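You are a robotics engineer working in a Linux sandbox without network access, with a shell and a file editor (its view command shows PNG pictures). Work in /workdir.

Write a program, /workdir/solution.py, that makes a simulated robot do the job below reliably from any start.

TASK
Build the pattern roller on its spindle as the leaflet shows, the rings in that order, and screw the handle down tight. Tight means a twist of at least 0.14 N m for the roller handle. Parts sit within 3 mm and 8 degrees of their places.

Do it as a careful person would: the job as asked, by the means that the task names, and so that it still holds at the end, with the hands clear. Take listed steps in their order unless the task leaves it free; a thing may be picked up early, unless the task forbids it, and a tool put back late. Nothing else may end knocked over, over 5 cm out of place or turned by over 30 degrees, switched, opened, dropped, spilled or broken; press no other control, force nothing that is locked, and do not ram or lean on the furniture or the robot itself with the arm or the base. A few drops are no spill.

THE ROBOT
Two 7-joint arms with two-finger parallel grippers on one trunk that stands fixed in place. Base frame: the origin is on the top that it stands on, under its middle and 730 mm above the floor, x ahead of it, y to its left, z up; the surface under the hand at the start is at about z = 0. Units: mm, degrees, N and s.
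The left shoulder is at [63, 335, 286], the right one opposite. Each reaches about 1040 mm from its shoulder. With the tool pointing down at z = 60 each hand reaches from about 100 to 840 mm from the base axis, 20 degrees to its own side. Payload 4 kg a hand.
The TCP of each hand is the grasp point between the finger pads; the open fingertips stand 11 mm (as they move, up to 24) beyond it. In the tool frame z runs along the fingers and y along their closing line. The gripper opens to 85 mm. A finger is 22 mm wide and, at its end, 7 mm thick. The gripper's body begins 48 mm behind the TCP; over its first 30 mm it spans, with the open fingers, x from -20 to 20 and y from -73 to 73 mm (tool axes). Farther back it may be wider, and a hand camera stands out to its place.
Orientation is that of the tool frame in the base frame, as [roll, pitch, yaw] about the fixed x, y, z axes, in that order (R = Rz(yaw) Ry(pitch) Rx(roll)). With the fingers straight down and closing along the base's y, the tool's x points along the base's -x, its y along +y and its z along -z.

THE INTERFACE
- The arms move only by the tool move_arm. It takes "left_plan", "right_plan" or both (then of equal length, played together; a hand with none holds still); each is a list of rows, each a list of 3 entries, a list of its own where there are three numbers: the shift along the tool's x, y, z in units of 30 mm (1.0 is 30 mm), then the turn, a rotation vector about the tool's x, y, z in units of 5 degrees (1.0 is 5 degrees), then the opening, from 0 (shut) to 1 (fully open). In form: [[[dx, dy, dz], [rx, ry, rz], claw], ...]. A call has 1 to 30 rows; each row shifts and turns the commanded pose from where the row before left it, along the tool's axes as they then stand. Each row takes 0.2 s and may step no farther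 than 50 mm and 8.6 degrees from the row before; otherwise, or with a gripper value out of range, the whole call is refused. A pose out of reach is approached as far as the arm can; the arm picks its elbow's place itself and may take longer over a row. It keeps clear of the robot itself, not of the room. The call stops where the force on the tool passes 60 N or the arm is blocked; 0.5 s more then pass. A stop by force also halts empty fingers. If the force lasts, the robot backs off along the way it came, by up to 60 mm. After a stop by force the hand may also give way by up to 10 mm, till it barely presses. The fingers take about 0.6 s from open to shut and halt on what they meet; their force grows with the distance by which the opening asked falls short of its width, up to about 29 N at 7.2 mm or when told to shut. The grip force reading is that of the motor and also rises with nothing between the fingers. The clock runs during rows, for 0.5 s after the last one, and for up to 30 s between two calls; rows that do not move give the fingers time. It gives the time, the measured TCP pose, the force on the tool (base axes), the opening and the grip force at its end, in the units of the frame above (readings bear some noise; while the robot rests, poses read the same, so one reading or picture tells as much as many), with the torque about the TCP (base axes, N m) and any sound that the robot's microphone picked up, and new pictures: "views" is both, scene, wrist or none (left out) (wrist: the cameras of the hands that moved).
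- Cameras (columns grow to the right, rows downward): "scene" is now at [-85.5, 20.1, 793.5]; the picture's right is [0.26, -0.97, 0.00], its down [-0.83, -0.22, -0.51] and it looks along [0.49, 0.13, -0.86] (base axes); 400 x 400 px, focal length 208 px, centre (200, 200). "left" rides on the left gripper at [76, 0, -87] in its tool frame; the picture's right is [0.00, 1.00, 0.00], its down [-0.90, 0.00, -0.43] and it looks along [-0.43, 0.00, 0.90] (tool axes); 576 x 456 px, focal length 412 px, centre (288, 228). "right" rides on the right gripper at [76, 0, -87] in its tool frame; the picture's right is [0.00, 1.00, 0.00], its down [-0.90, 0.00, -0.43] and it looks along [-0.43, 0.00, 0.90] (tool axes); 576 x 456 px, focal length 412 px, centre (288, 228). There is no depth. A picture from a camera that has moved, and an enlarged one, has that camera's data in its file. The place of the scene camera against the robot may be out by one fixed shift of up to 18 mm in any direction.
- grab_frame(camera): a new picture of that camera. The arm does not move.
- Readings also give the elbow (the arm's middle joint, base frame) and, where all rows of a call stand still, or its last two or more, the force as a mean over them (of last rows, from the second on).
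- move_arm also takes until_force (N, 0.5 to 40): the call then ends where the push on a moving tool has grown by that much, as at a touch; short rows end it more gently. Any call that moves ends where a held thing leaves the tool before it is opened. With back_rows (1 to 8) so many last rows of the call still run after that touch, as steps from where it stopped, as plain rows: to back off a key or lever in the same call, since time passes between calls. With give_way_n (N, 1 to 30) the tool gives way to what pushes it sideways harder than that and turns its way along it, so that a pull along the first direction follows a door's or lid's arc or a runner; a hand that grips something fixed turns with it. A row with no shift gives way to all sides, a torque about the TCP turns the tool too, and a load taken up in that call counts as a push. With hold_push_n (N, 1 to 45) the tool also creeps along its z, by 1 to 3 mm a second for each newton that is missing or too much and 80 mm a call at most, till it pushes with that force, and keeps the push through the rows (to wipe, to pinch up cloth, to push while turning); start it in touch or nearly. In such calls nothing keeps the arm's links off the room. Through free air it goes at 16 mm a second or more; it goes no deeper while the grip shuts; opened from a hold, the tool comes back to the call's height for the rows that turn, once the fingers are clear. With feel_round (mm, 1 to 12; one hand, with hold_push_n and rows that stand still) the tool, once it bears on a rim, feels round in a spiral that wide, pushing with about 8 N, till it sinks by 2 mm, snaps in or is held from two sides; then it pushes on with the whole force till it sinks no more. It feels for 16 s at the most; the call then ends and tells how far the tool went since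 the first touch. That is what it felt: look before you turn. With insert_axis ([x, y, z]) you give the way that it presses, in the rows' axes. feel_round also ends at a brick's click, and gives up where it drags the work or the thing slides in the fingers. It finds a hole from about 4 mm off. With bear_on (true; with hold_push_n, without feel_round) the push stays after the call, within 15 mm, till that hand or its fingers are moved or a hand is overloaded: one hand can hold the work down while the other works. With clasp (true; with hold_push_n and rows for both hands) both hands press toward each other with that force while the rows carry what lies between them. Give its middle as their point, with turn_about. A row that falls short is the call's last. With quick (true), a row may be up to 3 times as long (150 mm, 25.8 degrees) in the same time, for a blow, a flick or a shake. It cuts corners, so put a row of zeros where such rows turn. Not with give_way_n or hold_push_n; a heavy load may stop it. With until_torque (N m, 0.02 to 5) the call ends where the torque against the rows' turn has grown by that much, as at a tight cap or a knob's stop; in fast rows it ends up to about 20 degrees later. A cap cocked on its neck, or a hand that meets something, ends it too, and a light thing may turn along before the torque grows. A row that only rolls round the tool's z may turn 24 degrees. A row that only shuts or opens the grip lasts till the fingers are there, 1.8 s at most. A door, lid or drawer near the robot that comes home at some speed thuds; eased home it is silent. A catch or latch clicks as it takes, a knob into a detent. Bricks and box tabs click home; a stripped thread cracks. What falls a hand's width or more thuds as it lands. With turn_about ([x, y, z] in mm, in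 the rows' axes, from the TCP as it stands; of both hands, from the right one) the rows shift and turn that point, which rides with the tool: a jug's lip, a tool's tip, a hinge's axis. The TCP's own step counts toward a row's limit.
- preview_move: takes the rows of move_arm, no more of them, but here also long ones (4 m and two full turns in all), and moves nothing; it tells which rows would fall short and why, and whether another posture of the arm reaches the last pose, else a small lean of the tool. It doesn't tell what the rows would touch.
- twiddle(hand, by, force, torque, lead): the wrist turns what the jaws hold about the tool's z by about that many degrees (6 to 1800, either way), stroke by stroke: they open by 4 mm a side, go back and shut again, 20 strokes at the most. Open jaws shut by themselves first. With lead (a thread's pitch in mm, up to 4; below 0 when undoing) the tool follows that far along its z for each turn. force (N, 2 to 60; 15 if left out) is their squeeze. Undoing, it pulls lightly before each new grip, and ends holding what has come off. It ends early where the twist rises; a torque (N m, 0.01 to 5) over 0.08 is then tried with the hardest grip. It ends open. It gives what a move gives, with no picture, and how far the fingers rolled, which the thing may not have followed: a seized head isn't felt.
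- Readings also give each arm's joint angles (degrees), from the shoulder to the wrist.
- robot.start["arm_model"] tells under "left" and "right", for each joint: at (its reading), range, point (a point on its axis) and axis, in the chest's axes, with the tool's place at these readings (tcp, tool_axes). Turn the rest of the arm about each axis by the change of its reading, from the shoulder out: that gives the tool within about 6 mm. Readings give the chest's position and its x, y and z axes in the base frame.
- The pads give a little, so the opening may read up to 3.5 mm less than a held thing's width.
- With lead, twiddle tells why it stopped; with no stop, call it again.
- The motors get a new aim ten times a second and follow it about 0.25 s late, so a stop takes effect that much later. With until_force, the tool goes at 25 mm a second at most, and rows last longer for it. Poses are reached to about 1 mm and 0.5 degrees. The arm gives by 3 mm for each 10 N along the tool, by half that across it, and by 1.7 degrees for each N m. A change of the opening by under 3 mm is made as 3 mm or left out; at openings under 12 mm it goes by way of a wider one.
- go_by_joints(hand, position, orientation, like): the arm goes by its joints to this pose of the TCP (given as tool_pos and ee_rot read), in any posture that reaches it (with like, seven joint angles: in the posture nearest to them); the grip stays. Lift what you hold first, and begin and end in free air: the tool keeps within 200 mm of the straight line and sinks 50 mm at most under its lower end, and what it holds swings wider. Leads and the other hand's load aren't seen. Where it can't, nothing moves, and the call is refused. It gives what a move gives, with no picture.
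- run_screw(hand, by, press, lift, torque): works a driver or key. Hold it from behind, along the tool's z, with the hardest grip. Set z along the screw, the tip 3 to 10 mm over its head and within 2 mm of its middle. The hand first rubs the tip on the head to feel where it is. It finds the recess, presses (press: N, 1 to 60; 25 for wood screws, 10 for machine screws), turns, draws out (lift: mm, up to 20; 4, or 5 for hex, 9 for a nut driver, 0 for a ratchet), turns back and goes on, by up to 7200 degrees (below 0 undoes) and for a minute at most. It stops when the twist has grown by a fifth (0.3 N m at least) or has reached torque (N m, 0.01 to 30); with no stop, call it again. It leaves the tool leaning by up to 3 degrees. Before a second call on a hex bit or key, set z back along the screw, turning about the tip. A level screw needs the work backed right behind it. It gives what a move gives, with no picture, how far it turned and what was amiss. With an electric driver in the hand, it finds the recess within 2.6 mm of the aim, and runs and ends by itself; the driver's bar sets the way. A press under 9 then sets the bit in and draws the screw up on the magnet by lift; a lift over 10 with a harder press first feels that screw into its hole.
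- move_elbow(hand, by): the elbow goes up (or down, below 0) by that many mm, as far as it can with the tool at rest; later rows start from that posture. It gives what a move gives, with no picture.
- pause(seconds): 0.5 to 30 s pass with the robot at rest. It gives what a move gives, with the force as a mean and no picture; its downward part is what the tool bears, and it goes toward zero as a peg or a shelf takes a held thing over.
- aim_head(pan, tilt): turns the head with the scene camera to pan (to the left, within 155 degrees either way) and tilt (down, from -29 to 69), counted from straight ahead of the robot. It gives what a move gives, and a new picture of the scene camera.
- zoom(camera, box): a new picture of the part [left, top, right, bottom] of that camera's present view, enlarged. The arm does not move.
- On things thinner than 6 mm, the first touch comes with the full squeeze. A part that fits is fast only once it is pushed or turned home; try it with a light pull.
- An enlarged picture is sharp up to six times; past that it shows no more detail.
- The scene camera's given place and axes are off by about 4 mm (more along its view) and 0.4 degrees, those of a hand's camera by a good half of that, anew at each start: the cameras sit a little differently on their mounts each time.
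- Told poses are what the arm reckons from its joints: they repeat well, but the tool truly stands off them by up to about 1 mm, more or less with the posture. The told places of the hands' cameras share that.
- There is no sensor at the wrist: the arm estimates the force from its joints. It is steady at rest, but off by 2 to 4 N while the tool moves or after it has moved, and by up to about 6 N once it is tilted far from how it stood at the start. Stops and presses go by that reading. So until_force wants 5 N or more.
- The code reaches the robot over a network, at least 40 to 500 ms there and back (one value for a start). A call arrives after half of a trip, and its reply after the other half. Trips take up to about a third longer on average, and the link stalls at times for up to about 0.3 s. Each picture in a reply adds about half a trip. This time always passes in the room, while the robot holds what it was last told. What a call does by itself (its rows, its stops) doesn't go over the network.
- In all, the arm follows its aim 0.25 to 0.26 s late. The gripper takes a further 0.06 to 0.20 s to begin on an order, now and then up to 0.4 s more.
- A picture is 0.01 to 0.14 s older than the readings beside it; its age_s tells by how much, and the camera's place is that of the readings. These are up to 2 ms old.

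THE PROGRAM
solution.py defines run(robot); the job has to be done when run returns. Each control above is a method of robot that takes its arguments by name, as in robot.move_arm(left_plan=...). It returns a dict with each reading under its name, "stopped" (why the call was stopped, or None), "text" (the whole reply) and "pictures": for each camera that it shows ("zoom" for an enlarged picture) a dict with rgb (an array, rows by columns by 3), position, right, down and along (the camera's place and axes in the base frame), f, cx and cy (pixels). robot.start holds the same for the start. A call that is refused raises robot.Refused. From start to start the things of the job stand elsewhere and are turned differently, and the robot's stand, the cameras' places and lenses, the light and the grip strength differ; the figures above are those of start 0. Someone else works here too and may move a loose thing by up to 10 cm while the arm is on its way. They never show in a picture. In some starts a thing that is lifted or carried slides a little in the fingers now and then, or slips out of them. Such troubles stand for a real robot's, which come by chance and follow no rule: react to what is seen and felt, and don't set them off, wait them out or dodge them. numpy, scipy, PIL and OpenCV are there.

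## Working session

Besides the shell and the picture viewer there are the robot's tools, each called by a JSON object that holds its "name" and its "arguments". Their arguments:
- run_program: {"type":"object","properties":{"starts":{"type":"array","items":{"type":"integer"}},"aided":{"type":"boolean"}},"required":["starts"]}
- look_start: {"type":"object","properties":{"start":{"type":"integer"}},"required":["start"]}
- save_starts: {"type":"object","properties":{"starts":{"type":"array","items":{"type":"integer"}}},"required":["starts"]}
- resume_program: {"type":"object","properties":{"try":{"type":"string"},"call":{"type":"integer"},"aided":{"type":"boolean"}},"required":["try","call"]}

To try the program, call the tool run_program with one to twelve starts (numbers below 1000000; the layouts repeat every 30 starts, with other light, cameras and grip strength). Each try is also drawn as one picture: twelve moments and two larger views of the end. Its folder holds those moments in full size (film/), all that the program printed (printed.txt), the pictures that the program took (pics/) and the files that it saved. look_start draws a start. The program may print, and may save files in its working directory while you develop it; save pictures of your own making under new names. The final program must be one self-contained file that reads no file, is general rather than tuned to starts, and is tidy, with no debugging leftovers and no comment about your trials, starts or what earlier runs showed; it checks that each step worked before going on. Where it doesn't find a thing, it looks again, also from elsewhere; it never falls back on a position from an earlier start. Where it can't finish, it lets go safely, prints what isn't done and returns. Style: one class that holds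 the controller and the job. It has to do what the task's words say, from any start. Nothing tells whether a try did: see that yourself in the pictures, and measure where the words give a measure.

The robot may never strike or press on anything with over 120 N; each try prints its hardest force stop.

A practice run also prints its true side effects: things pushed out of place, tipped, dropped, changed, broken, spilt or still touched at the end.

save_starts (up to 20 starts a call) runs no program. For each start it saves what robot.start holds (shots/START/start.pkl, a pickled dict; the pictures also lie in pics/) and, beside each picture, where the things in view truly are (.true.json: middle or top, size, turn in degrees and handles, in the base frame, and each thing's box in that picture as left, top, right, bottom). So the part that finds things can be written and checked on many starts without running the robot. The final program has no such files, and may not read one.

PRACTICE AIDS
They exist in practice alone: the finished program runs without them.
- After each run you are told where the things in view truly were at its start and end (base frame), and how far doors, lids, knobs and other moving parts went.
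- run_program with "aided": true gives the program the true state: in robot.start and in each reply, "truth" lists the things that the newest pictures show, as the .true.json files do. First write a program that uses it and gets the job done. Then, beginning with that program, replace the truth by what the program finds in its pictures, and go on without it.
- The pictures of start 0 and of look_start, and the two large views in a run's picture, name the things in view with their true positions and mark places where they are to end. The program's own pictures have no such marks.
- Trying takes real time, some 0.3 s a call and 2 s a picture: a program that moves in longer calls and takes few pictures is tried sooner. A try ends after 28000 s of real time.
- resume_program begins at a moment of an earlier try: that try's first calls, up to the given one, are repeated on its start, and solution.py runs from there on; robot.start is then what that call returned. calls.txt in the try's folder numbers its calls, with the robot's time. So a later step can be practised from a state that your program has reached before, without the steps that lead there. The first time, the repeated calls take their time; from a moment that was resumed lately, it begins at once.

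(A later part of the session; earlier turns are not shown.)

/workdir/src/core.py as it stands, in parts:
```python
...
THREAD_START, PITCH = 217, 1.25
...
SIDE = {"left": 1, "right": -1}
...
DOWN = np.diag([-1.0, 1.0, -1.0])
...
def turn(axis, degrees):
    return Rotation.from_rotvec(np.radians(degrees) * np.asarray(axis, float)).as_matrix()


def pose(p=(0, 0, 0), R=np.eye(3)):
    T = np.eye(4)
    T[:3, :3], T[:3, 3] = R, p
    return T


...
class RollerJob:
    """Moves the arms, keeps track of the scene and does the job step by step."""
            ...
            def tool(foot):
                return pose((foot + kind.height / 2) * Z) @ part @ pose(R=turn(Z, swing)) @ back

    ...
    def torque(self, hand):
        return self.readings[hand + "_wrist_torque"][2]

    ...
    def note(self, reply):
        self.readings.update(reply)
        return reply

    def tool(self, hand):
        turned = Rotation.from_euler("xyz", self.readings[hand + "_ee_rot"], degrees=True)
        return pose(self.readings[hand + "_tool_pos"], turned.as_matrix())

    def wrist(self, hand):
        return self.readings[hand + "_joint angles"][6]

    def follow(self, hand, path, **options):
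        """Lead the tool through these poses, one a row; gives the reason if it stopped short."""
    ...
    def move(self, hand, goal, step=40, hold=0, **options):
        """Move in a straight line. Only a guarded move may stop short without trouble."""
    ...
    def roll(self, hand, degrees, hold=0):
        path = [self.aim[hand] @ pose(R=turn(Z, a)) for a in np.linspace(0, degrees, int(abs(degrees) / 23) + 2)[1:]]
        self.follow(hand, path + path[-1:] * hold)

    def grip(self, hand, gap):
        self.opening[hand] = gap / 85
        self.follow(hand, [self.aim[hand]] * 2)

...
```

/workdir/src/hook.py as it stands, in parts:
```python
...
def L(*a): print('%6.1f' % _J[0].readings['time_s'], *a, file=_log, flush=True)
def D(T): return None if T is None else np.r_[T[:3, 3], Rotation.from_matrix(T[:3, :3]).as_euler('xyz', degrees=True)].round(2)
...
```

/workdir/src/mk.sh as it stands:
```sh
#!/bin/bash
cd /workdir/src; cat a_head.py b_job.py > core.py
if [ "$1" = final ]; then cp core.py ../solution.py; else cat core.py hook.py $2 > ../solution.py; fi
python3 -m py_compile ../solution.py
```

View /workdir/runs/018_start4/film.png

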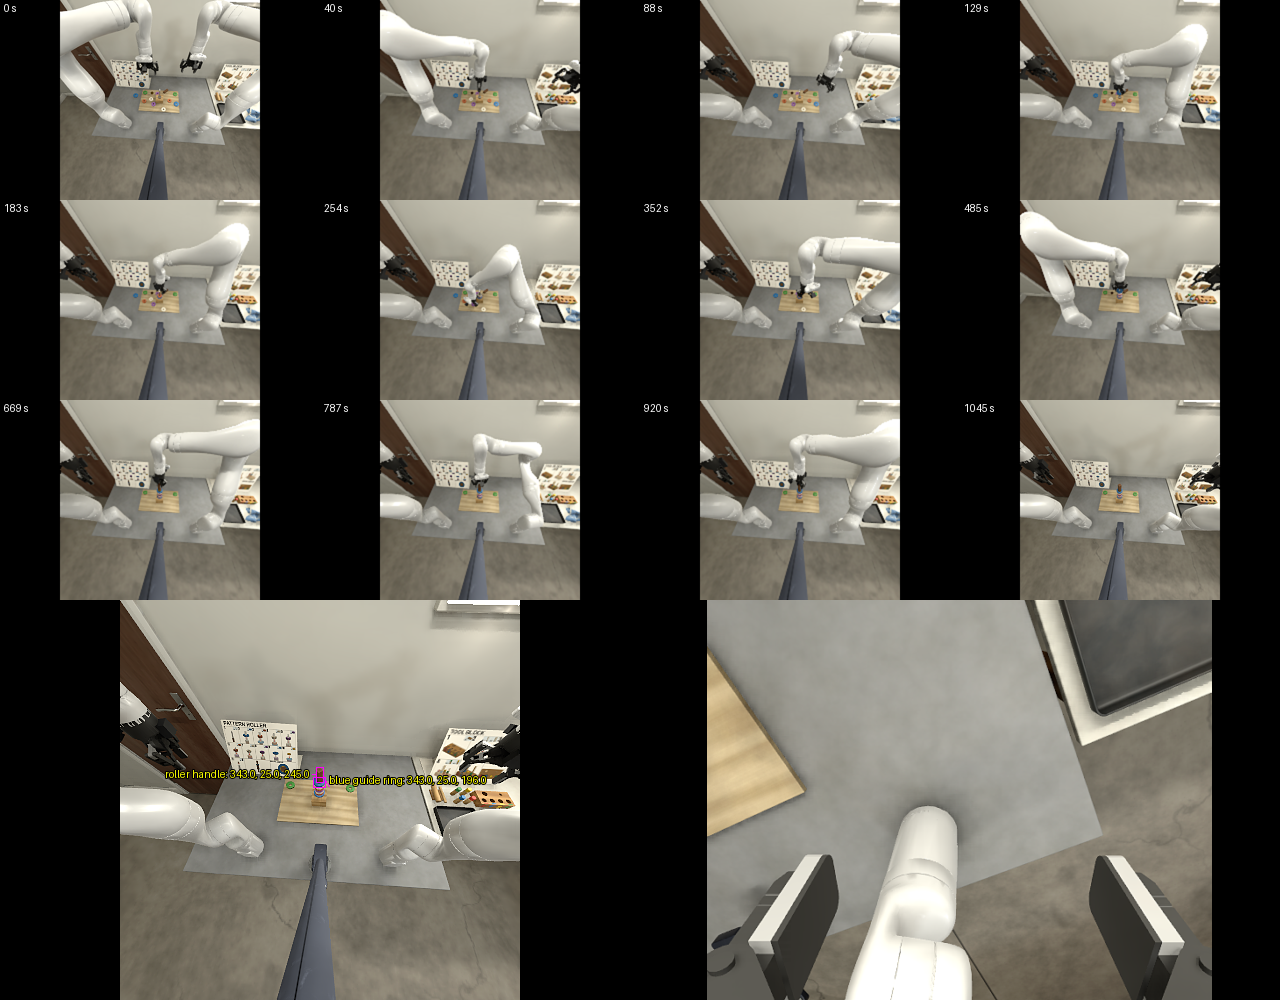

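```bash
cd /workdir && ls -l --time-style=full-iso runs/018_start4 | awk '{print $7,$9}' | sed -n '1,8p;$p'; grep -n "done brass" runs/018_start4/log.txt; awk '/done blue/{c++} c>=2' runs/018_start4/log.txt | cut -c1-200 | head -150
```

```text
 
00:00:00.000000000 calls.txt
08:20:27.465649332 film
00:00:00.000000000 film.png
08:20:06.625648336 log.txt
08:20:02.270261619 pics
08:20:02.845648155 printed.txt
07:57:53.788345579 solution.py
08:20:02.839443327 v097.pkl
166: 527.8 add_ring ==== done brass collar
 488.6 add_ring ==== done blue guide ring
 494.1   fit locate [70, 71] 0.73 [432.67 121.49  16.93] lean 1.2 truth brass  d=[-0.33 -0.51 -0.07] tilt 0 yaw -90.0
 494.1   colour 0.91
 494.1 plan_grasp brass collar left [432.68 121.49  36.58 180.     0.    65.16] 34.0 48.0 part in tool [   0.      0.     19.58 -180.      0.   -160.  ] room [ 3.34 28.81]
 503.7   fit grasp [72] 0.81 [ 432.77  121.51   17.47    0.05   -0.61 -134.84] shift [0.09 0.02 0.47] 
 507.4 guarded err [ 0.13 -0.11 -0.05] z 37.0 F [0.4, 0.2, 0.7] gap 48.4
 508.9 grip 0 tq 0.11 err [ 0.23 -0.21  0.15] z 37.2 F [0.7, 0.2, 0.8] gap 33.6
 518.3   fit in_hand [73] 0.80 [317.43  45.47 284.77] lean 1.0 truth brass  d=[ 0.43 -0.53  0.77] tilt 1 yaw 165.0
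 518.3 in_hand [   1.16    0.23   19.74 -179.94   -0.4  -159.86]
 518.3   fit track_spindle [74] 0.70 [343.18  24.59   0.  ] lean 0.1 
 518.3 plan_threading [ 342.47   25.4    24.75 -179.84    0.28  -39.8 ] 201.5
 522.0 align miss [ 0.03 -0.    0.15] [-0.06  0.18 -0.1 ] [-0.2, -1.0, 1.4]
 524.2 lower 27.6 False [342.5  25.6 226.7] err [0.06 0.09 0.35] z 226.7 F [-0.4, 0.9, 0.9] gap 33.6
 525.8 grip 44.0 tq 0.03 err [ 0.06 -0.11  0.35] z 226.7 F [-0.4, 1.0, 1.6] gap 44.0
 527.8   fit on_spindle [75] 0.82 [342.67  23.77 205.95] lean 0.7 truth brass  d=[-0.33 -1.23  0.95] tilt 0 yaw 164.0
 527.8   colour 0.66
 527.8 add_ring ==== done brass collar
 534.9   fit locate [77, 78] 0.57 [465.77 -41.73  24.28] lean 89.7 truth roller d=[-0.23 -0.73  0.28] tilt 90 yaw 135.0
 534.9   colour 0.94
 534.9 plan_grasp roller handle left [465.75 -41.67  37.33 180.     0.   -44.35] 24.0 38.0 part in tool [  0.    -0.    13.33   0.   -90.     0.  ] room [ 2.68 37.39]
 543.3   fit grasp [79] 0.72 [465.48 -41.27  23.8  145.96  89.28 -78.22] shift [-0.28  0.4  -0.2 ] 
 547.0 guarded err [-0.18  0.07 -0.23] z 36.9 F [0.7, 0.3, 2.4] gap 38.0
 548.5 grip 0 tq 0.11 err [-0.28  0.37 -0.63] z 36.5 F [0.5, 0.5, 2.3] gap 24.0
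 566.3   fit in_hand [80] 0.73 [399.21  -6.08 353.71] lean 47.2 truth roller d=[-0.79 -1.08 -1.29] tilt 134 yaw 90.0
 566.3 in_hand [   0.37    0.85   21.47 -171.29  -88.37  171.15]
 575.1   fit in_hand [82] 0.73 [399.06  -1.42 361.38] lean 44.0 truth roller d=[ 0.06 -3.42 -0.62] tilt 46 yaw 90.0
 575.1 in_hand [  -1.79   -0.26   21.49 -176.3   -87.64  176.08]
 579.9 guarded err [-0.31  0.39 -0.52] z 387.4 F [0.0, -0.8, -0.6] gap 44.8
 581.5 grip 0 tq 0.3 err [-0.11  0.29 -0.42] z 387.5 F [0.3, -0.8, -0.2] gap 24.0
 583.1 grip 50 tq 0.13 err [ 0.06  0.22 -0.15] z 375.7 F [0.7, -0.9, -0.9] gap 49.6
 597.4   fit in_hand [84] 0.77 [380.42  37.41 309.08] lean 1.4 truth roller d=[ 2.42  0.41 -2.92] tilt 2 yaw 19.0
 597.4 in_hand [  -4.84   -0.56   41.14 -179.75   -1.23    0.05]
 597.4   fit track_spindle [85] 0.68 [343.64  24.2    0.  ] lean 0.1 
 597.4 plan_threading [ 339.76   23.31   75.23  179.85   -1.23 -160.7 ] 214
 606.2 align miss [ 0.24 -0.61  1.07] [-0.05 -0.13  0.  ] [0.3, -0.8, -0.6]
 608.0 lower 16.1 False [340.   23.7 289.7] err [0.12 0.63 0.95] z 289.7 F [0.2, 0.1, 4.2] gap 24.0
 616.7 twist -103.5 tq -0.21 None err [0. 0. 0.] z 288.6 F [-0.1, 0.3, 5.2] gap 24.0
 618.7 grip 46 tq -0.23 err [-0.1 -0.1  0. ] z 288.6 F [0.6, -0.1, 1.0] gap 45.6
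 621.6   fit on_spindle [86] 0.81 [343.41  24.78 249.74] lean 0.4 truth roller d=[ 0.41 -0.22 -0.26] tilt 0 yaw 113.0
 621.6   colour 0.90
 635.3 guarded err [ 0.36  0.1  -0.34] z 277.4 F [1.1, -0.5, 1.5] gap 45.6
 636.5 align miss [0.26 0.   0.16] [0.1  0.19 0.01] [1.1, -0.4, 1.4]
 638.1 grip 0 tq -0.2 err [ 0.61  0.11 -0.08] z 278.0 F [0.9, -0.1, 2.3] gap 24.0
 648.3 twist -96.1 tq -0.17 None err [ 0.74  0.07 -0.34] z 276.8 F [-0.1, 0.1, -3.6] gap 24.0
 650.7 grip 46 tq -0.12 err [ 0.84 -0.13  0.46] z 277.6 F [-0.3, -1.1, 0.9] gap 45.6
 656.7 align miss [ 0.   -0.25 -0.2 ] [ 0.  -0.2 -0. ] [1.2, 0.3, -0.5]
 658.1 grip 0 tq -0.2 err [0.45 0.01 0.76] z 276.9 F [1.3, 0.4, -0.3] gap 24.0
 668.0 twist -87.9 tq -0.04 None err [0.81 0.1  1.05] z 276.4 F [-1.5, 1.3, -2.2] gap 24.0
 669.4 roll tq -0.1
 671.7 grip 46 tq -0.14 err [0.31 0.5  1.65] z 277.0 F [-1.8, -0.6, 0.9] gap 45.6
 676.9 align miss [0.   0.25 0.3 ] [ 0.  -0.  -0.1] [1.6, -0.6, 1.3]
 678.5 grip 0 tq -0.28 err [1.21 0.14 1.75] z 276.6 F [1.4, -0.9, 1.2] gap 24.0
 687.2 twist -94.5 tq -0.2 None err [1.   0.32 1.88] z 276.1 F [-0.4, 1.2, 2.4] gap 24.0
 689.4 grip 46 tq -0.09 err [1.9  0.42 2.58] z 276.8 F [0.1, -0.8, 0.7] gap 45.6
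 699.3 align miss [-0.8   0.45 -0.6 ] [ 0.2 -0.1 -0.5] [0.5, -1.2, 0.0]
 700.8 grip 0 tq -0.25 err [1.3  0.6  2.88] z 276.4 F [1.6, -0.7, 1.2] gap 24.0
 708.5 note {'stopped': 'stopped in row 19 (right hand): the torque grew by the amount asked; the commanded pose is now the measured one'}
 708.5 twist -67.8 tq -0.18 stopped in row 19 (right hand): the torque grew by the amount asked; the commanded pose is now the measured one err [0. 0. 0.] z 276.0 F [-1.1, -0.9, 0.9] gap 24.0
 710.0 grip 46 tq -0.17 err [-0.2  0.  -0.1] z 275.9 F [-0.7, -0.7, 0.4] gap 45.6
 717.8 align miss [0.2  0.05 0.4 ] [-0.   0.1  0.1] [0.9, -1.3, -0.8]
 719.4 grip 0 tq -0.04 err [0.17 0.36 0.22] z 276.5 F [1.1, -0.9, -1.0] gap 24.0
 725.9 twist -91.4 tq -0.27 None err [ 0.1  -0.15  0.13] z 275.7 F [1.2, 0.9, -1.3] gap 24.0
 728.3 grip 46 tq -0.06 err [ 0.3  -0.45  0.83] z 276.4 F [-0.2, -0.3, 0.1] gap 45.6
 738.2 align miss [-0.5  -0.05  0.3 ] [ 0.  -0.1  0.2] [0.1, -0.7, -0.9]
 739.8 grip 0 tq -0.09 err [-0.3  -0.23  0.61] z 275.9 F [0.2, -0.5, -0.9] gap 24.0
 745.0 twist -94.0 tq -0.14 None err [-0.68  0.34  0.74] z 275.4 F [-0.4, 0.8, 0.3] gap 24.0
 746.3 grip 46 tq -0.1 err [-0.48 -0.26  1.44] z 276.1 F [0.7, -1.5, 0.9] gap 45.6
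 756.5 align miss [ 0.4   0.25 -0.2 ] [ 0.  -0.3 -0.1] [0.1, 0.1, 0.1]
 758.0 grip 0 tq -0.04 err [0.1  0.1  1.58] z 276.0 F [-0.4, -1.2, -0.5] gap 24.0
 763.2 twist -94.4 tq -0.01 None err [-0.09  1.01  1.6 ] z 275.4 F [-1.2, -0.5, 0.0] gap 24.0
 764.8 grip 46 tq -0.05 err [0.01 0.81 1.6 ] z 275.4 F [0.6, -1.1, -0.8] gap 45.6
 775.0 align miss [-0.1   0.25 -0.7 ] [ 0.1 -0.1  0.1] [1.2, 0.4, 0.2]
 776.5 grip 0 tq -0.1 err [0.44 0.31 1.61] z 274.8 F [1.2, 0.5, 0.5] gap 24.0
 781.6 note {'stopped': 'stopped in row 21 (right hand): the torque grew by the amount asked; the commanded pose is now the measured one'}
 781.6 twist -78.2 tq -0.34 stopped in row 21 (right hand): the torque grew by the amount asked; the commanded pose is now the measured one err [0. 0. 0.] z 274.2 F [0.3, -2.1, -0.5] gap 24.0
 783.2 grip 46 tq -0.27 err [-0.1  0.   0. ] z 274.2 F [0.6, -1.7, -0.6] gap 45.6
 792.2 align miss [ 0.1  -0.15 -0.1 ] [-0.2  0.  -0.2] [0.8, -2.0, -0.9]
 793.8 grip 0 tq -0.04 err [-0.67 -0.25  0.44] z 274.2 F [0.6, -2.3, -0.7] gap 24.0
 795.0 note {'stopped': 'stopped in row 3 (right hand): the torque grew by the amount asked; the commanded pose is now the measured one'}
 795.0 twist 67.8 tq -0.41 stopped in row 3 (right hand): the torque grew by the amount asked; the commanded pose is now the measured one err [0. 0. 0.] z 274.2 F [-0.9, -0.1, 1.0] gap 24.0
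 796.6 grip 46 tq -0.1 err [ 0.   0.1 -0.1] z 274.1 F [0.0, -0.2, 0.9] gap 45.6
 800.3 align miss [-0.2   0.15  0.5 ] [-0.2 -0.2 -0.6] [-1.0, -0.2, -1.0]
 801.9 grip 0 tq -0.24 err [0.1  0.05 0.3 ] z 274.4 F [-1.6, -0.8, -0.6] gap 24.0
 803.2 note {'stopped': 'stopped in row 3 (right hand): the torque grew by the amount asked; the commanded pose is now the measured one'}
 803.2 twist 63.3 tq -0.19 stopped in row 3 (right hand): the torque grew by the amount asked; the commanded pose is now the measured one err [0. 0. 0.] z 274.4 F [0.9, -0.4, 1.1] gap 24.0
 804.6 grip 46 tq -0.15 err [0. 0. 0.] z 274.4 F [0.8, -0.5, 0.8] gap 45.6
 810.6 align miss [ 0.2  -0.05  0.2 ] [-0.1  0.  -0.1] [0.3, -1.3, 0.2]
 812.0 grip 0 tq -0.08 err [-0.75  0.23  0.38] z 274.6 F [0.7, -1.0, 0.0] gap 24.0
 813.2 note {'stopped': 'stopped in row 3 (right hand): the torque grew by the amount asked; the commanded pose is now the measured one'}
 813.2 twist 58.8 tq -0.58 stopped in row 3 (right hand): the torque grew by the amount asked; the commanded pose is now the measured one err [0. 0. 0.] z 274.6 F [0.9, -0.3, -0.1] gap 24.0
 814.8 grip 46 tq -0.13 err [ 0.   0.1 -0.1] z 274.5 F [0.9, -1.4, -0.1] gap 45.6
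 823.1 align miss [ 0.    0.75 -0.3 ] [ 0.2 -0.1 -1.2] [0.0, -1.7, 0.3]
 824.7 grip 0 tq -0.17 err [-0.05  0.45 -0.26] z 274.4 F [0.0, -1.1, 0.2] gap 24.4
 826.0 note {'stopped': 'stopped in row 3 (right hand): the torque grew by the amount asked; the commanded pose is now the measured one'}
 826.0 twist 52.5 tq -0.23 stopped in row 3 (right hand): the torque grew by the amount asked; the commanded pose is now the measured one err [0. 0. 0.] z 274.4 F [-1.5, -1.0, 0.0] gap 24.0
 827.4 grip 46 tq -0.25 err [ 0.  -0.1  0. ] z 274.4 F [-1.7, -1.0, 0.1] gap 45.6
 827.4 !! tighten RuntimeError('it turns without getting tight')
 828.7 grip 57.6 tq -0.24 err [ 0.  -0.1 -0.1] z 274.3 F [-1.6, -0.9, 0.1] gap 57.6
 829.9 free right
 834.7   fit on_spindle [87] 0.76 [343.92  24.09 244.64] lean 0.0 truth roller d=[ 0.92 -0.91 -0.36] tilt 0 yaw -33.0
 834.7   colour 0.61
 843.3 guarded err [ 0.16 -0.2  -0.54] z 272.1 F [0.9, -1.6, 1.9] gap 45.6
 844.5 align miss [0.06 0.   1.16] [ 0.14 -0.02 -0.04] [0.8, -0.7, 0.8]
 846.1 grip 0 tq -0.1 err [ 0.31 -0.19  0.61] z 273.8 F [0.8, -0.5, 1.0] gap 24.0
 847.3 note {'stopped': 'stopped in row 2 (right hand): the torque grew by the amount asked; the commanded pose is now the measured one'}
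 847.3 twist 89.5 tq -0.18 stopped in row 2 (right hand): the torque grew by the amount asked; the commanded pose is now the measured one err [0. 0. 0.] z 273.7 F [0.3, -0.9, 1.3] gap 24.0
 848.8 grip 46 tq -0.2 err [0.  0.1 0. ] z 273.7 F [0.1, -0.8, 1.2] gap 45.6
 850.0 align miss [ 0.1  -0.05 -0.  ] [-0. -0. -0.] [0.2, -0.6, 1.4]
 851.6 grip 0 tq -0.19 err [ 0.    0.05 -0.  ] z 273.7 F [0.3, -0.6, 1.4] gap 24.0
 852.8 note {'stopped': 'stopped in row 3 (right hand): the torque grew by the amount asked; the commanded pose is now the measured one'}
 852.8 twist 84.2 tq -0.19 stopped in row 3 (right hand): the torque grew by the amount asked; the commanded pose is now the measured one err [0. 0. 0.] z 273.5 F [-0.6, 0.1, 0.9] gap 24.0
 854.2 grip 46 tq -0.03 err [ 0.  -0.1  0. ] z 273.5 F [-0.1, 0.0, 0.6] gap 45.6
 855.4 align miss [-0.2  -0.05 -0.1 ] [-0.  -0.  -0.5] [0.0, -0.2, 0.6]
 857.0 grip 0 tq -0.06 err [-0.2  -0.15 -0.  ] z 273.5 F [0.2, 0.0, 0.9] gap 24.0
 858.2 note {'stopped': 'stopped in row 3 (right hand): the torque grew by the amount asked; the commanded pose is now the measured one'}
 858.2 twist 79.0 tq -0.06 stopped in row 3 (right hand): the torque grew by the amount asked; the commanded pose is now the measured one err [0. 0. 0.] z 273.5 F [0.2, -1.0, 0.2] gap 24.4
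 859.6 grip 46 tq -0.13 err [-0.1  0.  -0.1] z 273.4 F [0.1, -1.0, 0.3] gap 46.0
 865.5 align miss [ 0.2  -0.25  0.2 ] [-0.  0. -0.] [-0.9, -0.3, -0.3]
 867.1 grip 0 tq -0.21 err [ 0.27 -0.01 -0.04] z 273.8 F [-0.7, -0.3, 0.1] gap 24.0
 868.1 note {'stopped': 'stopped in row 2 (right hand): the torque grew by the amount asked; the commanded pose is now the measured one'}
 868.1 twist 79.0 tq -0.1 stopped in row 2 (right hand): the torque grew by the amount asked; the commanded pose is now the measured one err [0. 0. 0.] z 273.7 F [0.8, -2.0, 0.7] gap 24.4
 869.7 grip 46 tq -0.24 err [-0.1  0.2  0. ] z 273.7 F [1.2, -2.1, 0.8] gap 46.0
 870.9 align miss [ 0.   -0.05 -0.  ] [ 0.  -0.   0.5] [1.4, -2.5, 0.9]
 872.5 grip 0 tq -0.22 err [-0.1   0.25 -0.  ] z 273.7 F [1.3, -2.1, 1.4] gap 24.0
 873.6 note {'stopped': 'stopped in row 2 (right hand): the torque grew by the amount asked; the commanded pose is now the measured one'}
 873.6 twist 77.8 tq -0.12 stopped in row 2 (right hand): the torque grew by the amount asked; the commanded pose is now the measured one err [0. 0. 0.] z 273.7 F [0.1, -1.1, -1.2] gap 24.4
 875.1 grip 46 tq -0.15 err [-0.1  0.   0. ] z 273.7 F [0.5, -1.3, -0.9] gap 46.0
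 877.5 align miss [ 0.2  -0.15 -0.1 ] [0.  0.1 0.3] [0.6, 0.0, -0.9]
 879.1 grip 0 tq -0.14 err [-0.33  0.15 -0.1 ] z 273.6 F [-0.4, -0.9, -0.1] gap 24.0
 880.1 note {'stopped': 'stopped in row 2 (right hand): the torque grew by the amount asked; the commanded pose is now the measured one'}
 880.1 twist 77.6 tq -0.06 stopped in row 2 (right hand): the torque grew by the amount asked; the commanded pose is now the measured one err [0. 0. 0.] z 273.6 F [0.5, -0.4, 1.3] gap 24.4
 881.7 grip 46 tq -0.05 err [-0.1  0.1  0. ] z 273.6 F [0.5, -1.0, 0.5] gap 46.0
 882.9 align miss [-0.2   0.15 -0.  ] [ 0.  -0.   0.4] [0.4, -0.9, 0.8]
 884.5 grip 0 tq -0.02 err [-0.3   0.25 -0.  ] z 273.6 F [0.4, -0.7, 0.9] gap 24.0
 885.6 note {'stopped': 'stopped in row 2 (right hand): the torque grew by the amount asked; the commanded pose is now the measured one'}
 885.6 twist 77.1 tq -0.06 stopped in row 2 (right hand): the torque grew by the amount asked; the commanded pose is now the measured one err [0. 0. 0.] z 273.6 F [-0.9, -0.8, 0.1] gap 24.4
 887.1 grip 46 tq -0.11 err [ 0.2 -0.1 -0.1] z 273.5 F [-0.1, -1.6, -0.6] gap 46.0
 893.1 align miss [-0.5   0.05 -0.4 ] [ 0.  -0.   0.5] [-0.3, -1.0, -0.1]
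 894.7 grip 0 tq -0.07 err [-0.35  0.27 -0.16] z 273.3 F [0.4, -0.8, 0.4] gap 24.4
 895.7 note {'stopped': 'stopped in row 2 (right hand): the torque grew by the amount asked; the commanded pose is now the measured one'}
 895.7 twist 76.6 tq -0.08 stopped in row 2 (right hand): the torque grew by the amount asked; the commanded pose is now the measured one err [0. 0. 0.] z 273.3 F [0.3, -0.7, 1.1] gap 24.4
 897.1 grip 46 tq -0.17 err [0. 0. 0.] z 273.3 F [0.2, -1.0, 1.1] gap 46.0
 903.0 align miss [ 0.8  -0.75 -0.4 ] [-0.  0. -0.] [-1.1, -0.3, -0.7]
 904.6 grip 0 tq -0.13 err [ 0.33 -0.28  0.48] z 274.1 F [-1.8, -0.2, 0.3] gap 24.0
 905.6 note {'stopped': 'stopped in row 2 (right hand): the torque grew by the amount asked; the commanded pose is now the measured one'}
 905.6 twist 76.5 tq -0.15 stopped in row 2 (right hand): the torque grew by the amount asked; the commanded pose is now the measured one err [0. 0. 0.] z 274.1 F [-0.2, -0.2, 0.1] gap 24.4
 907.2 grip 46 tq -0.22 err [ 0.   0.  -0.1] z 274.0 F [-0.3, -0.4, 0.0] gap 46.0
 913.1 align miss [0.4  0.15 0.1 ] [-0. -0. -0.] [-0.1, -0.3, 0.7]
 914.7 grip 0 tq -0.18 err [ 0.23 -0.27  0.12] z 274.4 F [-0.7, -0.8, 0.7] gap 24.0
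 915.8 note {'stopped': 'stopped in row 2 (right hand): the torque grew by the amount asked; the commanded pose is now the measured one'}
```

```bash
cd /workdir && awk '$1>915' runs/018_start4/log.txt | cut -c1-170 | grep -v "note {" | head -70; ls runs; for r in 013 014 015 016; do echo == $r; tail -25 runs/${r}_*/printed.txt | cut -c1-200; done
```

```text
 915.8 twist 76.3 tq -0.12 stopped in row 2 (right hand): the torque grew by the amount asked; the commanded pose is now the measured one err [0. 0. 0.] z 274.4 F [0.0, -
 917.1 grip 46 tq -0.12 err [-0.1  0.1 -0.1] z 274.3 F [0.0, -1.0, 0.0] gap 46.0
 923.1 align miss [-0.3   0.15 -0.  ] [ 0.  -0.   0.3] [-0.7, 0.4, -0.1]
 924.6 grip 0 tq -0.21 err [-0.39  0.35 -0.18] z 274.4 F [-0.5, 0.3, -0.1] gap 24.0
 925.7 twist 75.8 tq -0.13 stopped in row 2 (right hand): the torque grew by the amount asked; the commanded pose is now the measured one err [0. 0. 0.] z 274.4 F [1.3, -
 927.1 grip 46 tq -0.21 err [0. 0. 0.] z 274.4 F [1.6, -0.6, -0.2] gap 46.0
 933.0 align miss [-0.4   0.05  0.8 ] [-0.   0.  -0.1] [0.4, -1.4, 1.3]
 934.6 grip 0 tq -0.12 err [-0.03  0.21  0.48] z 275.2 F [0.2, -1.3, 1.4] gap 24.0
 935.6 twist 75.6 tq 0.13 stopped in row 2 (right hand): the torque grew by the amount asked; the commanded pose is now the measured one err [0. 0. 0.] z 275.2 F [-0.2, 0
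 937.0 roll tq 0.82
 938.6 grip 46 tq -0.18 err [-0.1  0.2 -0.1] z 275.1 F [-0.7, -0.5, -0.1] gap 46.0
 940.4   fit on_spindle [88] 0.78 [343.68  24.38 244.54] lean 0.6 truth roller d=[ 0.68 -0.62 -0.46] tilt 0 yaw -52.0
 940.4   colour 0.13
 940.4 !! tighten RuntimeError('it is tight but does not sit on the collar')
 943.0 grip 58.0 tq -0.26 err [-0.14  0.38  0.2 ] z 350.2 F [0.3, -1.5, -0.7] gap 58.0
 943.0 free right
 944.4   fit on_spindle [89] 0.78 [343.73  24.56 244.66] lean 0.3 truth roller d=[ 0.73 -0.44 -0.34] tilt 0 yaw -52.0
 944.4   colour 0.16
 997.5 !! travel Refused('it found no way there; nothing moved')
 999.0 grip 85 tq -0.03 err [0.17 0.21 0.4 ] z 310.4 F [0.0, -1.9, 1.6] gap 84.8
 999.0 free right
1000.1 grip 85 tq 0.08 err [ 0.4 -0.2 -0.3] z 419.7 F [-0.2, -0.6, -2.1] gap 85.2
1000.1 free left
1009.5   fit on_spindle [96] 0.78 [342.78  25.07 243.7 ] lean 0.2 truth roller d=[-0.22  0.07 -1.3 ] tilt 0 yaw -52.0
1009.5   colour 0.92
1021.8 guarded err [ 0.52  0.01 -0.9 ] z 270.8 F [1.2, -1.8, 1.3] gap 46.4
1027.7 align miss [-0.58 -0.09  0.6 ] [0.19 0.11 0.02] [1.7, -1.1, 0.0]
1029.1 grip 0 tq 0.07 err [-0.12 -0.   -0.84] z 271.3 F [1.2, -0.3, -0.5] gap 24.0
1030.2 twist -84.8 tq 0.12 stopped in row 2 (left hand): the torque grew by the amount asked; the commanded pose is now the measured one err [0. 0. 0.] z 271.2 F [1.8, 0.
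1031.5 grip 46 tq 0.09 err [0.1 0.1 0. ] z 271.2 F [1.5, 0.3, -1.0] gap 46.0
1032.7 align miss [-0.28 -0.04 -0.  ] [ 0.  -0.   0.3] [1.5, 0.3, -1.0]
1034.3 grip 0 tq 0.1 err [-0.18 -0.04 -0.  ] z 271.2 F [1.5, 0.3, -0.8] gap 24.0
1035.4 twist -83.6 tq 0.39 stopped in row 2 (left hand): the torque grew by the amount asked; the commanded pose is now the measured one err [0. 0. 0.] z 271.1 F [-0.3, -
1036.8 roll tq 1.03
1038.2 grip 46 tq 0.03 err [-0.3 -0.3 -0.1] z 271.0 F [1.2, 1.8, -2.3] gap 46.0
1039.9   fit on_spindle [97] 0.78 [342.66  24.06 243.85] lean 0.6 truth roller d=[-0.34 -0.94 -1.15] tilt 0 yaw -53.0
1039.9   colour 0.72
1045.2 build end
002_start1
004_start0
005_start1
005_start4
006_start0
007_start4
008_start4
009_start4
010_start4
011_start4
012_start4
013_start4
014_start4
015_start30
015_start37
016_start30
017_start32
017_start37
017_start40
017_start41
017_start42
017_start44
017_start50
017_start51
017_start53
017_start54
018_start4
== 013
       [343.0, 25.0, 246.0] -93.0 0 [212.0, 280.0] [89.0, -2.0]
step 460.6 [342.9, 25.3, 272.8] [-179.8, 0.0, 84.2] F [0.5, 2.7, -0.6] T [0.06, -0.18, 0.08] gap 24.0 37.8 j7 170.2 {}
step 462.0 [342.7, 25.3, 272.8] [-179.8, 0.0, 81.2] F [1.3, 2.7, -0.9] T [0.07, -0.19, 0.01] gap 24.0 37.9 j7 172.9 {}
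step 463.3 [343.0, 25.7, 272.8] [-179.7, 0.1, 78.4] F [0.9, 1.9, -0.7] T [0.1, -0.22, 0.06] gap 24.0 37.2 j7 175.5 {}
step 464.7 [342.8, 25.4, 272.8] [-179.8, 0.0, 75.2] F [1.3, 2.2, -0.8] T [0.07, -0.25, 0.04] gap 24.0 37.9 j7 175.3 {}
       [343.0, 25.0, 246.0] -105.0 0 [212.0, 280.0] [88.0, -2.0]
step 466.6 [342.9, 24.8, 272.8] [-179.7, 0.0, 72.2] F [1.5, 3.5, 0.4] T [0.16, -0.25, 0.04] gap 24.0 37.2 j7 175.4 {}
step 467.9 [342.4, 25.1, 272.8] [-179.8, 0.1, 72.2] F [2.5, 2.2, 0.3] T [0.18, -0.34, 0.03] gap 24.0 38.4 j7 175.2 {}
step 469.3 [341.9, 25.4, 272.7] [179.9, 0.0, 71.7] F [1.3, 2.6, 0.4] T [0.01, -0.2, 0.07] gap 24.0 37.6 j7 175.4 {}
step 470.7 [341.2, 25.4, 272.6] [179.8, 0.0, 71.8] F [2.2, 2.5, 2.2] T [-0.04, -0.25, 0.06] gap 24.0 37.8 j7 175.2 {}
       [341.0, 25.0, 246.0] -108.0 0 [212.0, 280.0] [89.0, -1.0]
step 472.6 [340.7, 25.6, 272.7] [179.6, 0.1, 71.3] F [2.1, 1.6, 2.8] T [0.09, -0.44, 0.04] gap 24.0 37.8 j7 175.4 {}
step 473.9 [339.4, 26.0, 272.8] [179.3, 0.0, 71.3] F [2.7, 0.7, 2.7] T [0.23, -0.55, 0.06] gap 24.0 37.8 j7 175.1 {}
step 475.3 [339.3, 26.3, 272.8] [179.4, 0.2, 70.9] F [2.4, 0.5, 2.3] T [0.3, -0.65, 0.04] gap 24.0 37.8 j7 175.5 {}
step 476.7 [338.4, 26.1, 272.8] [179.1, 0.2, 70.5] F [4.0, 0.4, 3.6] T [0.34, -0.48, -0.01] gap 24.0 37.8 j7 175.6 {}
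       [339.0, 26.0, 246.0] -109.0 1 [212.0, 281.0] [90.0, 0.0]
step 478.5 [338.1, 26.4, 272.8] [179.1, 0.2, 70.6] F [5.5, -0.2, 3.2] T [0.29, -0.47, -0.03] gap 24.0 37.8 j7 175.1 {}
step 479.9 [338.1, 26.4, 272.8] [179.1, 0.3, 70.5] F [5.5, -0.1, 3.2] T [0.29, -0.47, -0.03] gap 24.0 38.0 j7 175.1 {}
step 481.3 [337.8, 26.4, 272.7] [178.9, 0.2, 70.1] F [7.8, 0.2, 5.7] T [0.24, -0.65, 0.01] gap 24.0 37.9 j7 175.4 {}
step 482.7 [337.7, 26.5, 272.7] [178.9, 0.2, 70.1] F [8.0, -0.5, 5.4] T [0.22, -0.64, 0.0] gap 24.0 38.3 j7 175.4 {}
       [338.0, 26.0, 246.0] -110.0 1 [212.0, 281.0] [90.0, 0.0]
step 484.5 [337.1, 26.9, 272.8] [178.7, 0.4, 69.8] F [10.4, -1.7, 4.9] T [0.24, -0.72, -0.02] gap 24.0 38.1 j7 175.4 {}
step 485.9 [337.1, 27.0, 272.9] [178.7, 0.4, 69.8] F [10.2, -1.3, 5.1] T [0.24, -0.71, -0.02] gap 24.0 37.9 j7 175.4 {}
step 487.3 [335.5, 26.9, 272.8] [178.8, 0.4, 69.2] F [9.5, 0.4, 6.4] T [-0.04, -0.56, -0.02] gap 24.0 38.3 j7 175.7 {}
       [336.0, 26.0, 246.0] -111.0 1 [212.0, 281.0] [90.0, 0.0]
== 014
-50.2 0.92 24.4 [-1.8, 0.7, -1.4]  (131.0, [211.0, 279.0], [86.0, -9.0])
-53.2 1.02 24.4 [-1.1, 0.0, -2.3]  
-56.4 0.83 24.4 [-0.4, 2.3, -1.0]  
-59.5 0.74 24.8 [-3.1, 0.9, -0.9]  (123.0, [211.0, 279.0], [83.0, -12.0])
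-62.5 0.77 24.8 [0.7, 0.5, 0.1]  
-64.9 1.14 25.6 [-0.3, -0.4, 0.0]  
-68.5 0.96 26.0 [-0.9, -1.6, 0.2]  (116.0, [211.0, 279.0], [79.0, -17.0])
-71.1 1.17 26.4 [-1.7, -0.5, 1.5]  
-74.3 1.08 27.6 [-1.5, -0.4, 0.6]  
-77.1 0.92 28.0 [-1.9, -0.8, -0.4]  (114.0, [211.0, 279.0], [79.0, -17.0])
-80.2 0.94 28.8 [-0.4, -1.0, 0.0]  
-83.3 0.93 29.6 [0.2, 0.5, -0.9]  
(113.0, [211.0, 279.0], [79.0, -17.0])
-82.9 0.08 29.6  (113.0, [211.0, 279.0], [79.0, -17.0])
-80.7 0.22 28.8  
-78.8 0.33 28.4  
-76.6 0.34 27.6  (113.0, [211.0, 279.0], [79.0, -16.0])
-74.5 0.34 26.8  
-72.2 0.53 26.0  
-70.3 0.6 25.2  (113.0, [211.0, 279.0], [79.0, -16.0])
-68.6 0.43 24.4  
-67.0 0.07 24.0  
-65.3 0.1 24.0  (115.0, [211.0, 279.0], [81.0, -13.0])
-63.1 -0.02 24.0  
-61.3 -0.23 24.0  
== 015
== 016tail: option used in invalid context -- 2
```

```bash
cd /workdir && sed -n '1,3p' runs/018_start4/calls.txt | cut -c1-200; awk '{t=$0} /9[4-9][0-9]\.[0-9]/' runs/018_start4/calls.txt | cut -c1-220 | tail -42; grep -n " 61[0-9]\.[0-9]\| 62[0-3]\.[0-9]" runs/018_start4/calls.txt | cut -c1-150; ls -ld --time-style=full-iso runs/017*/printed.txt runs/017*/solution.py | awk '{print $7,$9}'
cat > dev/sh.py <<'E'
import sys,cv2,numpy as np
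run=sys.argv[1]; ns=sys.argv[2:]
ims=[cv2.imread(f'/workdir/runs/{run}/v{int(n):03d}.jpg') for n in ns]
w=460 if len(ims)>4 else 576; cols=min(len(ims),3 if len(ims)>4 else 2)
ims=[cv2.resize(i,(w,int(w*456/576)),interpolation=cv2.INTER_AREA) for i in ims]
while len(ims)%cols: ims.append(0*ims[0])
cv2.imwrite('/workdir/pics/tmp.png',np.vstack([np.hstack(ims[i:i+cols]) for i in range(0,len(ims),cols)]))
E
python3 dev/sh.py 018_start4 80 82 84 86 87 88
```

```text
1 3.7 s go_by_joints
2 6.0 s go_by_joints
3 6.3 s grab_frame
537 940.4 s go_by_joints
538 940.7 s zoom
539 943.0 s move_arm
540 944.4 s go_by_joints
541 944.7 s zoom
542 949.9 s move_arm
543 952.9 s go_by_joints
544 955.0 s move_arm
545 958.7 s go_by_joints
546 959.0 s grab_frame
547 959.4 s grab_frame
548 963.7 s go_by_joints
549 967.6 s move_arm
550 970.6 s go_by_joints
551 970.8 s grab_frame
552 974.5 s move_arm
553 981.9 s go_by_joints
554 984.5 s go_by_joints
555 984.8 s grab_frame
556 985.2 s grab_frame
557 989.4 s go_by_joints
558 990.7 s move_arm
559 994.7 s go_by_joints
560 995.0 s grab_frame
561 997.5 s move_arm
562 999.0 s move_arm
360:360 615.5 s move_arm
361:361 616.7 s move_arm
362:362 618.7 s move_arm
363:363 621.6 s go_by_joints
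364:364 621.9 s zoom
06:52:41.354426007 runs/017_start32/printed.txt
06:52:41.079829588 runs/017_start32/solution.py
06:52:57.275323491 runs/017_start37/printed.txt
06:52:57.000965282 runs/017_start37/solution.py
06:52:41.499842804 runs/017_start40/printed.txt
06:52:41.222406280 runs/017_start40/solution.py
06:52:57.477398349 runs/017_start41/printed.txt
06:52:57.203221974 runs/017_start41/solution.py
06:52:23.491153039 runs/017_start42/printed.txt
06:52:22.164586352 runs/017_start42/solution.py
06:52:23.049396704 runs/017_start44/printed.txt
06:52:22.770908696 runs/017_start44/solution.py
06:52:41.552625772 runs/017_start50/printed.txt
06:52:41.275914420 runs/017_start50/solution.py
06:52:34.873397269 runs/017_start51/printed.txt
06:52:22.604198477 runs/017_start51/solution.py
06:52:41.370046460 runs/017_start53/printed.txt
06:52:41.104001114 runs/017_start53/solution.py
06:52:35.845397315 runs/017_start54/printed.txt
06:52:22.158260963 runs/017_start54/solution.py
```

View /workdir/pics/tmp.png

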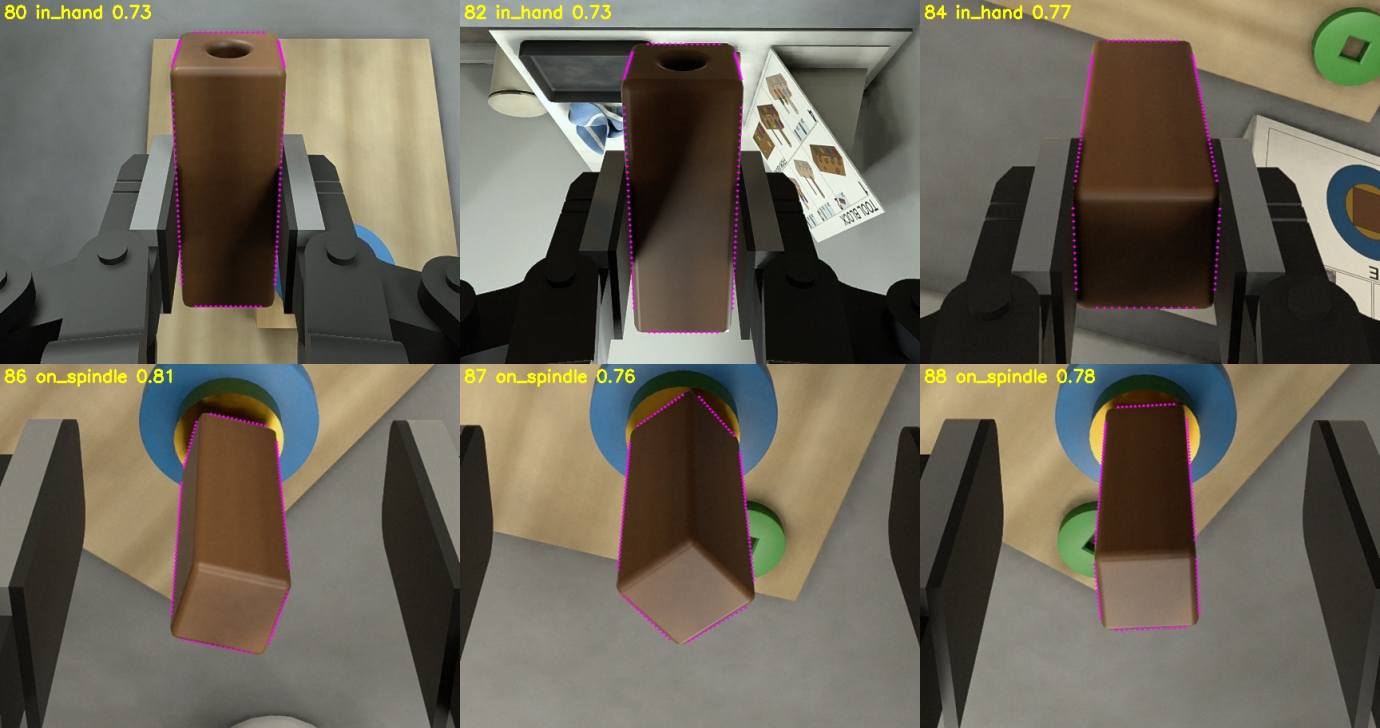

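```bash
cd /workdir && cat > src/x1.py <<'E'

def run(robot):
    J = RollerJob.__new__(RollerJob); _J[0] = J
    J.robot = robot; J.readings = dict(robot.start); J.aim = {h: J.tool(h) for h in SIDE}; J.opening = {h: 46/85 for h in SIDE}
    J.out = {'right'}; J.held = {}; h = 'right'
    J.spindle = {h: pose((343.6, 24.2, 0))}
    def st(tag): L(tag, 'j', J.readings[h + '_joint angles'], 'elb', J.readings[h + '_elbow'], 'F', J.readings[h + '_force'], 'T', J.readings[h + '_wrist_torque'], D(J.tool(h)))
    st('start')
    for s in (0.5, 2, 5):
        v = []
        for i in range(8): J.note(robot.pause(seconds=s)); v.append(J.torque(h))
        L('pause', s, v, np.std(v))
    v = []
    for i in range(8): J.follow(h, [J.aim[h]] * 10); v.append(J.torque(h))
    L('rows', v, np.std(v))
    L(J.readings['text'])
    base = pose((343.6, 24.2, 278), turn(Z, D(J.tool(h))[5]) @ DOWN)
    J.move(h, base)
    for i in range(12):
        back = -90 * ((SIDE[h] * J.wrist(h) + 135) // 90)
        J.roll(h, back, hold=1); st('back %d' % back)
        miss = base[:3, 3] - J.tool(h)[:3, 3]; miss[2] = 0
        J.grip(h, 0); st('grip')
        path = [J.aim[h] @ pose(PITCH * a / 360 * Z, turn(Z, a)) for a in np.linspace(0, 180, 23)[1:]]
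        r = J.follow(h, path, until_torque=0.25); st('turned %s' % bool(r))
        if r:
            for k in range(12):
                J.roll(h, 1.0, hold=2); v = [J.torque(h)]
                for i in range(3): J.note(robot.pause(seconds=0.5)); v.append(J.torque(h))
                L('   step', D(J.tool(h))[5], v, '%.2f' % np.mean(v))
                if np.mean(v) > .6: break
            if np.mean(v) > .25: J.grip(h, 46); st('open'); break
        J.grip(h, 46); st('open')
E
src/mk.sh dev x1.py
```

```text
(no output)
```

{"name": "resume_program", "arguments": {"try": "018_start4", "call": 362, "aided": true}}

```text
start 4: the program crashed; ended at 724 s after 33 calls; force stops 0; side effects: none; picture: runs/019_start4/film.png
truly, at the start (base frame, mm): blue guide ring middle [303.0, -163.0, 17.0], turned 93.0 degrees; leaf pattern ring middle [314.0, 197.0, 20.0], turned -84.0 degrees; daisy pattern ring middle [227.0, -24.0, 20.0], turned 61.0 degrees; wave pattern ring middle [423.0, 56.0, 20.0], turned 158.0 degrees; leaf pattern ring middle [339.0, -87.0, 20.0], turned 20.0 degrees; daisy pattern ring middle [343.0, 122.0, 20.0], turned -90.0 degrees; wave pattern ring middle [283.0, 89.0, 20.0], turned -94.0 degrees; blue guide ring middle [393.0, 316.0, 5.0], turned 34.0 degrees; brass collar middle [433.0, 122.0, 17.0], turned -90.0 degrees; roller handle middle [466.0, -41.0, 24.0], turned 135.0 degrees; roller spindle middle [343.0, 25.0, 121.0], turned -90.0 degrees; green guide ring middle [433.0, -155.0, 17.0], turned -90.0 degrees; pattern roller ware board middle [343.0, 25.0, 34.0], turned -90.0 degrees; green guide ring middle [433.0, 205.0, 17.0], turned -90.0 degrees
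truly, at the end (base frame, mm): blue guide ring middle [343.0, 25.0, 96.0], turned 180.0 degrees; leaf pattern ring middle [343.0, 25.0, 153.0], turned 179.0 degrees; daisy pattern ring middle [343.0, 25.0, 168.0], turned -91.0 degrees; wave pattern ring middle [343.0, 25.0, 183.0], turned 179.0 degrees; leaf pattern ring middle [343.0, 25.0, 108.0], turned 89.0 degrees; daisy pattern ring middle [343.0, 25.0, 123.0], turned -92.0 degrees; wave pattern ring middle [343.0, 25.0, 138.0], turned 179.0 degrees; blue guide ring middle [343.0, 26.0, 195.0], turned -1.0 degrees; brass collar middle [343.0, 25.0, 205.0], turned 164.0 degrees; roller handle middle [343.0, 25.0, 250.0], turned 113.0 degrees; roller spindle middle [343.0, 25.0, 121.0], turned -91.0 degrees; pattern roller ware board middle [343.0, 25.0, 34.0], turned -90.0 degrees; green guide ring middle [433.0, -155.0, 17.0], turned -90.0 degrees; green guide ring middle [433.0, 205.0, 17.0], turned -90.0 degrees
Traceback (most recent call last):
  File "solution.py", line 1211, in run
    J.move(h, base)
    ~~~~~~^^^^^^^^^
  File "solution.py", line 1168, in g
    try: r = f(self, *a, **k)
             ~^^^^^^^^^^^^^^^
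  File "solution.py", line 1065, in move
    raise RuntimeError(f"the {hand} arm stopped: {stopped}")
RuntimeError: the right arm stopped: out of reach
```

```bash
cd /workdir; cut -c1-420 runs/019_start4/log.txt; sed -i 's/turn(Z, D(J.tool(h))\[5\]) @ DOWN/turn(Z, D(J.tool(h))[5] + 180) @ DOWN/; s/for s in (0.5, 2, 5):/for s in ():/; s/for i in range(8): J.follow/for i in range(1): J.follow/' src/x1.py; src/mk.sh dev x1.py
```

```text
 618.7 start j [79.1, 24.3, 42.2, 84.4, -15.4, 78.2, -103.5] elb [99.9, -157.1, 666.9] F [0.6, -0.1, 1.0] T [0.18, -0.06, -0.23] [345.5  21.4 288.6 179.6  -1.1 -67.4]
 629.0 pause 0.5 [-0.23, -0.23, -0.23, -0.23, -0.22, -0.22, -0.22, -0.22] 0.0050000000000000044
 651.3 pause 2 [-0.23, -0.23, -0.23, -0.22, -0.22, -0.21, -0.21, -0.21] 0.008660254037844395
 697.5 pause 5 [-0.22, -0.22, -0.21, -0.21, -0.2, -0.2, -0.21, -0.2] 0.007806247497997993
 719.8 rows [-0.2, -0.2, -0.2, -0.2, -0.2, -0.2, -0.19, -0.2] 0.0033071891388307415
 719.8 time_s: 719.8
left_tool_pos: [240.1, 470.3, 420.5]
left_ee_rot: [179.8, 0.1, 127.4]
left_force: [0.6, -1.0, -0.5]
left_mean force: [0.57, -1.04, -0.49]
left_wrist_torque: [0.09, -0.03, 0.07]
left_finger_gap: 49.6
left_gripper_force: 0.0
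left_joint angles: [-37.4, -11.8, 0.7, 95.9, 0.0, 95.7, -89.3]
left_elbow: [-11.0, 282.1, 697.9]
right_tool_pos: [345.5, 21.4, 288.6]
right_ee_rot: [179.6, -1.1, -67.4]
right_force: [0.5, 0.0, 0.9]
right_mean force: [0.5, -0.12, 0.78]
right_wrist_torque: [0.18, -0.08, -0.2]
right_finger_gap: 45.6
right_gripper_force: 0.0
right_joint angles: [79.1, 24.3, 42.2, 84.4, -15.4, 78.2, -103.5]
right_elbow: [99.9, -157.1, 666.9]
right joints allow a turn about the tool's z of: [110.0, -350.0]
chest position: [0.1, 0.2, 285.7]
chest axes: [[1.0, 0.0, 0.0], [0.0, 1.0, 0.0], [0.0, 0.0, 1.0]]
head pan, tilt: [3.9, 60.8]
 723.8 !! move RuntimeError('the right arm stopped: out of reach')
```

{"name": "resume_program", "arguments": {"try": "018_start4", "call": 362, "aided": true}}

```text
start 4: the program ran to its end; ended at 944 s after 186 calls; force stops 0; side effects: none; picture: runs/020_start4/film.png
truly, at the start (base frame, mm): blue guide ring middle [303.0, -163.0, 17.0], turned 93.0 degrees; leaf pattern ring middle [314.0, 197.0, 20.0], turned -84.0 degrees; daisy pattern ring middle [227.0, -24.0, 20.0], turned 61.0 degrees; wave pattern ring middle [423.0, 56.0, 20.0], turned 158.0 degrees; leaf pattern ring middle [339.0, -87.0, 20.0], turned 20.0 degrees; daisy pattern ring middle [343.0, 122.0, 20.0], turned -90.0 degrees; wave pattern ring middle [283.0, 89.0, 20.0], turned -94.0 degrees; blue guide ring middle [393.0, 316.0, 5.0], turned 34.0 degrees; brass collar middle [433.0, 122.0, 17.0], turned -90.0 degrees; roller handle middle [466.0, -41.0, 24.0], turned 135.0 degrees; roller spindle middle [343.0, 25.0, 121.0], turned -90.0 degrees; green guide ring middle [433.0, -155.0, 17.0], turned -90.0 degrees; pattern roller ware board middle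 [343.0, 25.0, 34.0], turned -90.0 degrees; green guide ring middle [433.0, 205.0, 17.0], turned -90.0 degrees
truly, at the end (base frame, mm): blue guide ring middle [343.0, 25.0, 96.0], turned 178.0 degrees; leaf pattern ring middle [343.0, 25.0, 153.0], turned 176.0 degrees; daisy pattern ring middle [343.0, 25.0, 168.0], turned -95.0 degrees; leaf pattern ring middle [343.0, 25.0, 108.0], turned 88.0 degrees; daisy pattern ring middle [343.0, 25.0, 123.0], turned -94.0 degrees; wave pattern ring middle [343.0, 25.0, 138.0], turned 176.0 degrees; blue guide ring middle [343.0, 25.0, 196.0], turned -8.0 degrees; brass collar middle [343.0, 24.0, 206.0], turned 153.0 degrees; roller handle middle [343.0, 25.0, 245.0], turned -31.0 degrees; pattern roller ware board middle [343.0, 25.0, 34.0], turned -90.0 degrees; green guide ring middle [433.0, 205.0, 17.0], turned -90.0 degrees; green guide ring middle [433.0, -155.0, 17.0], turned -90.0 degrees
```

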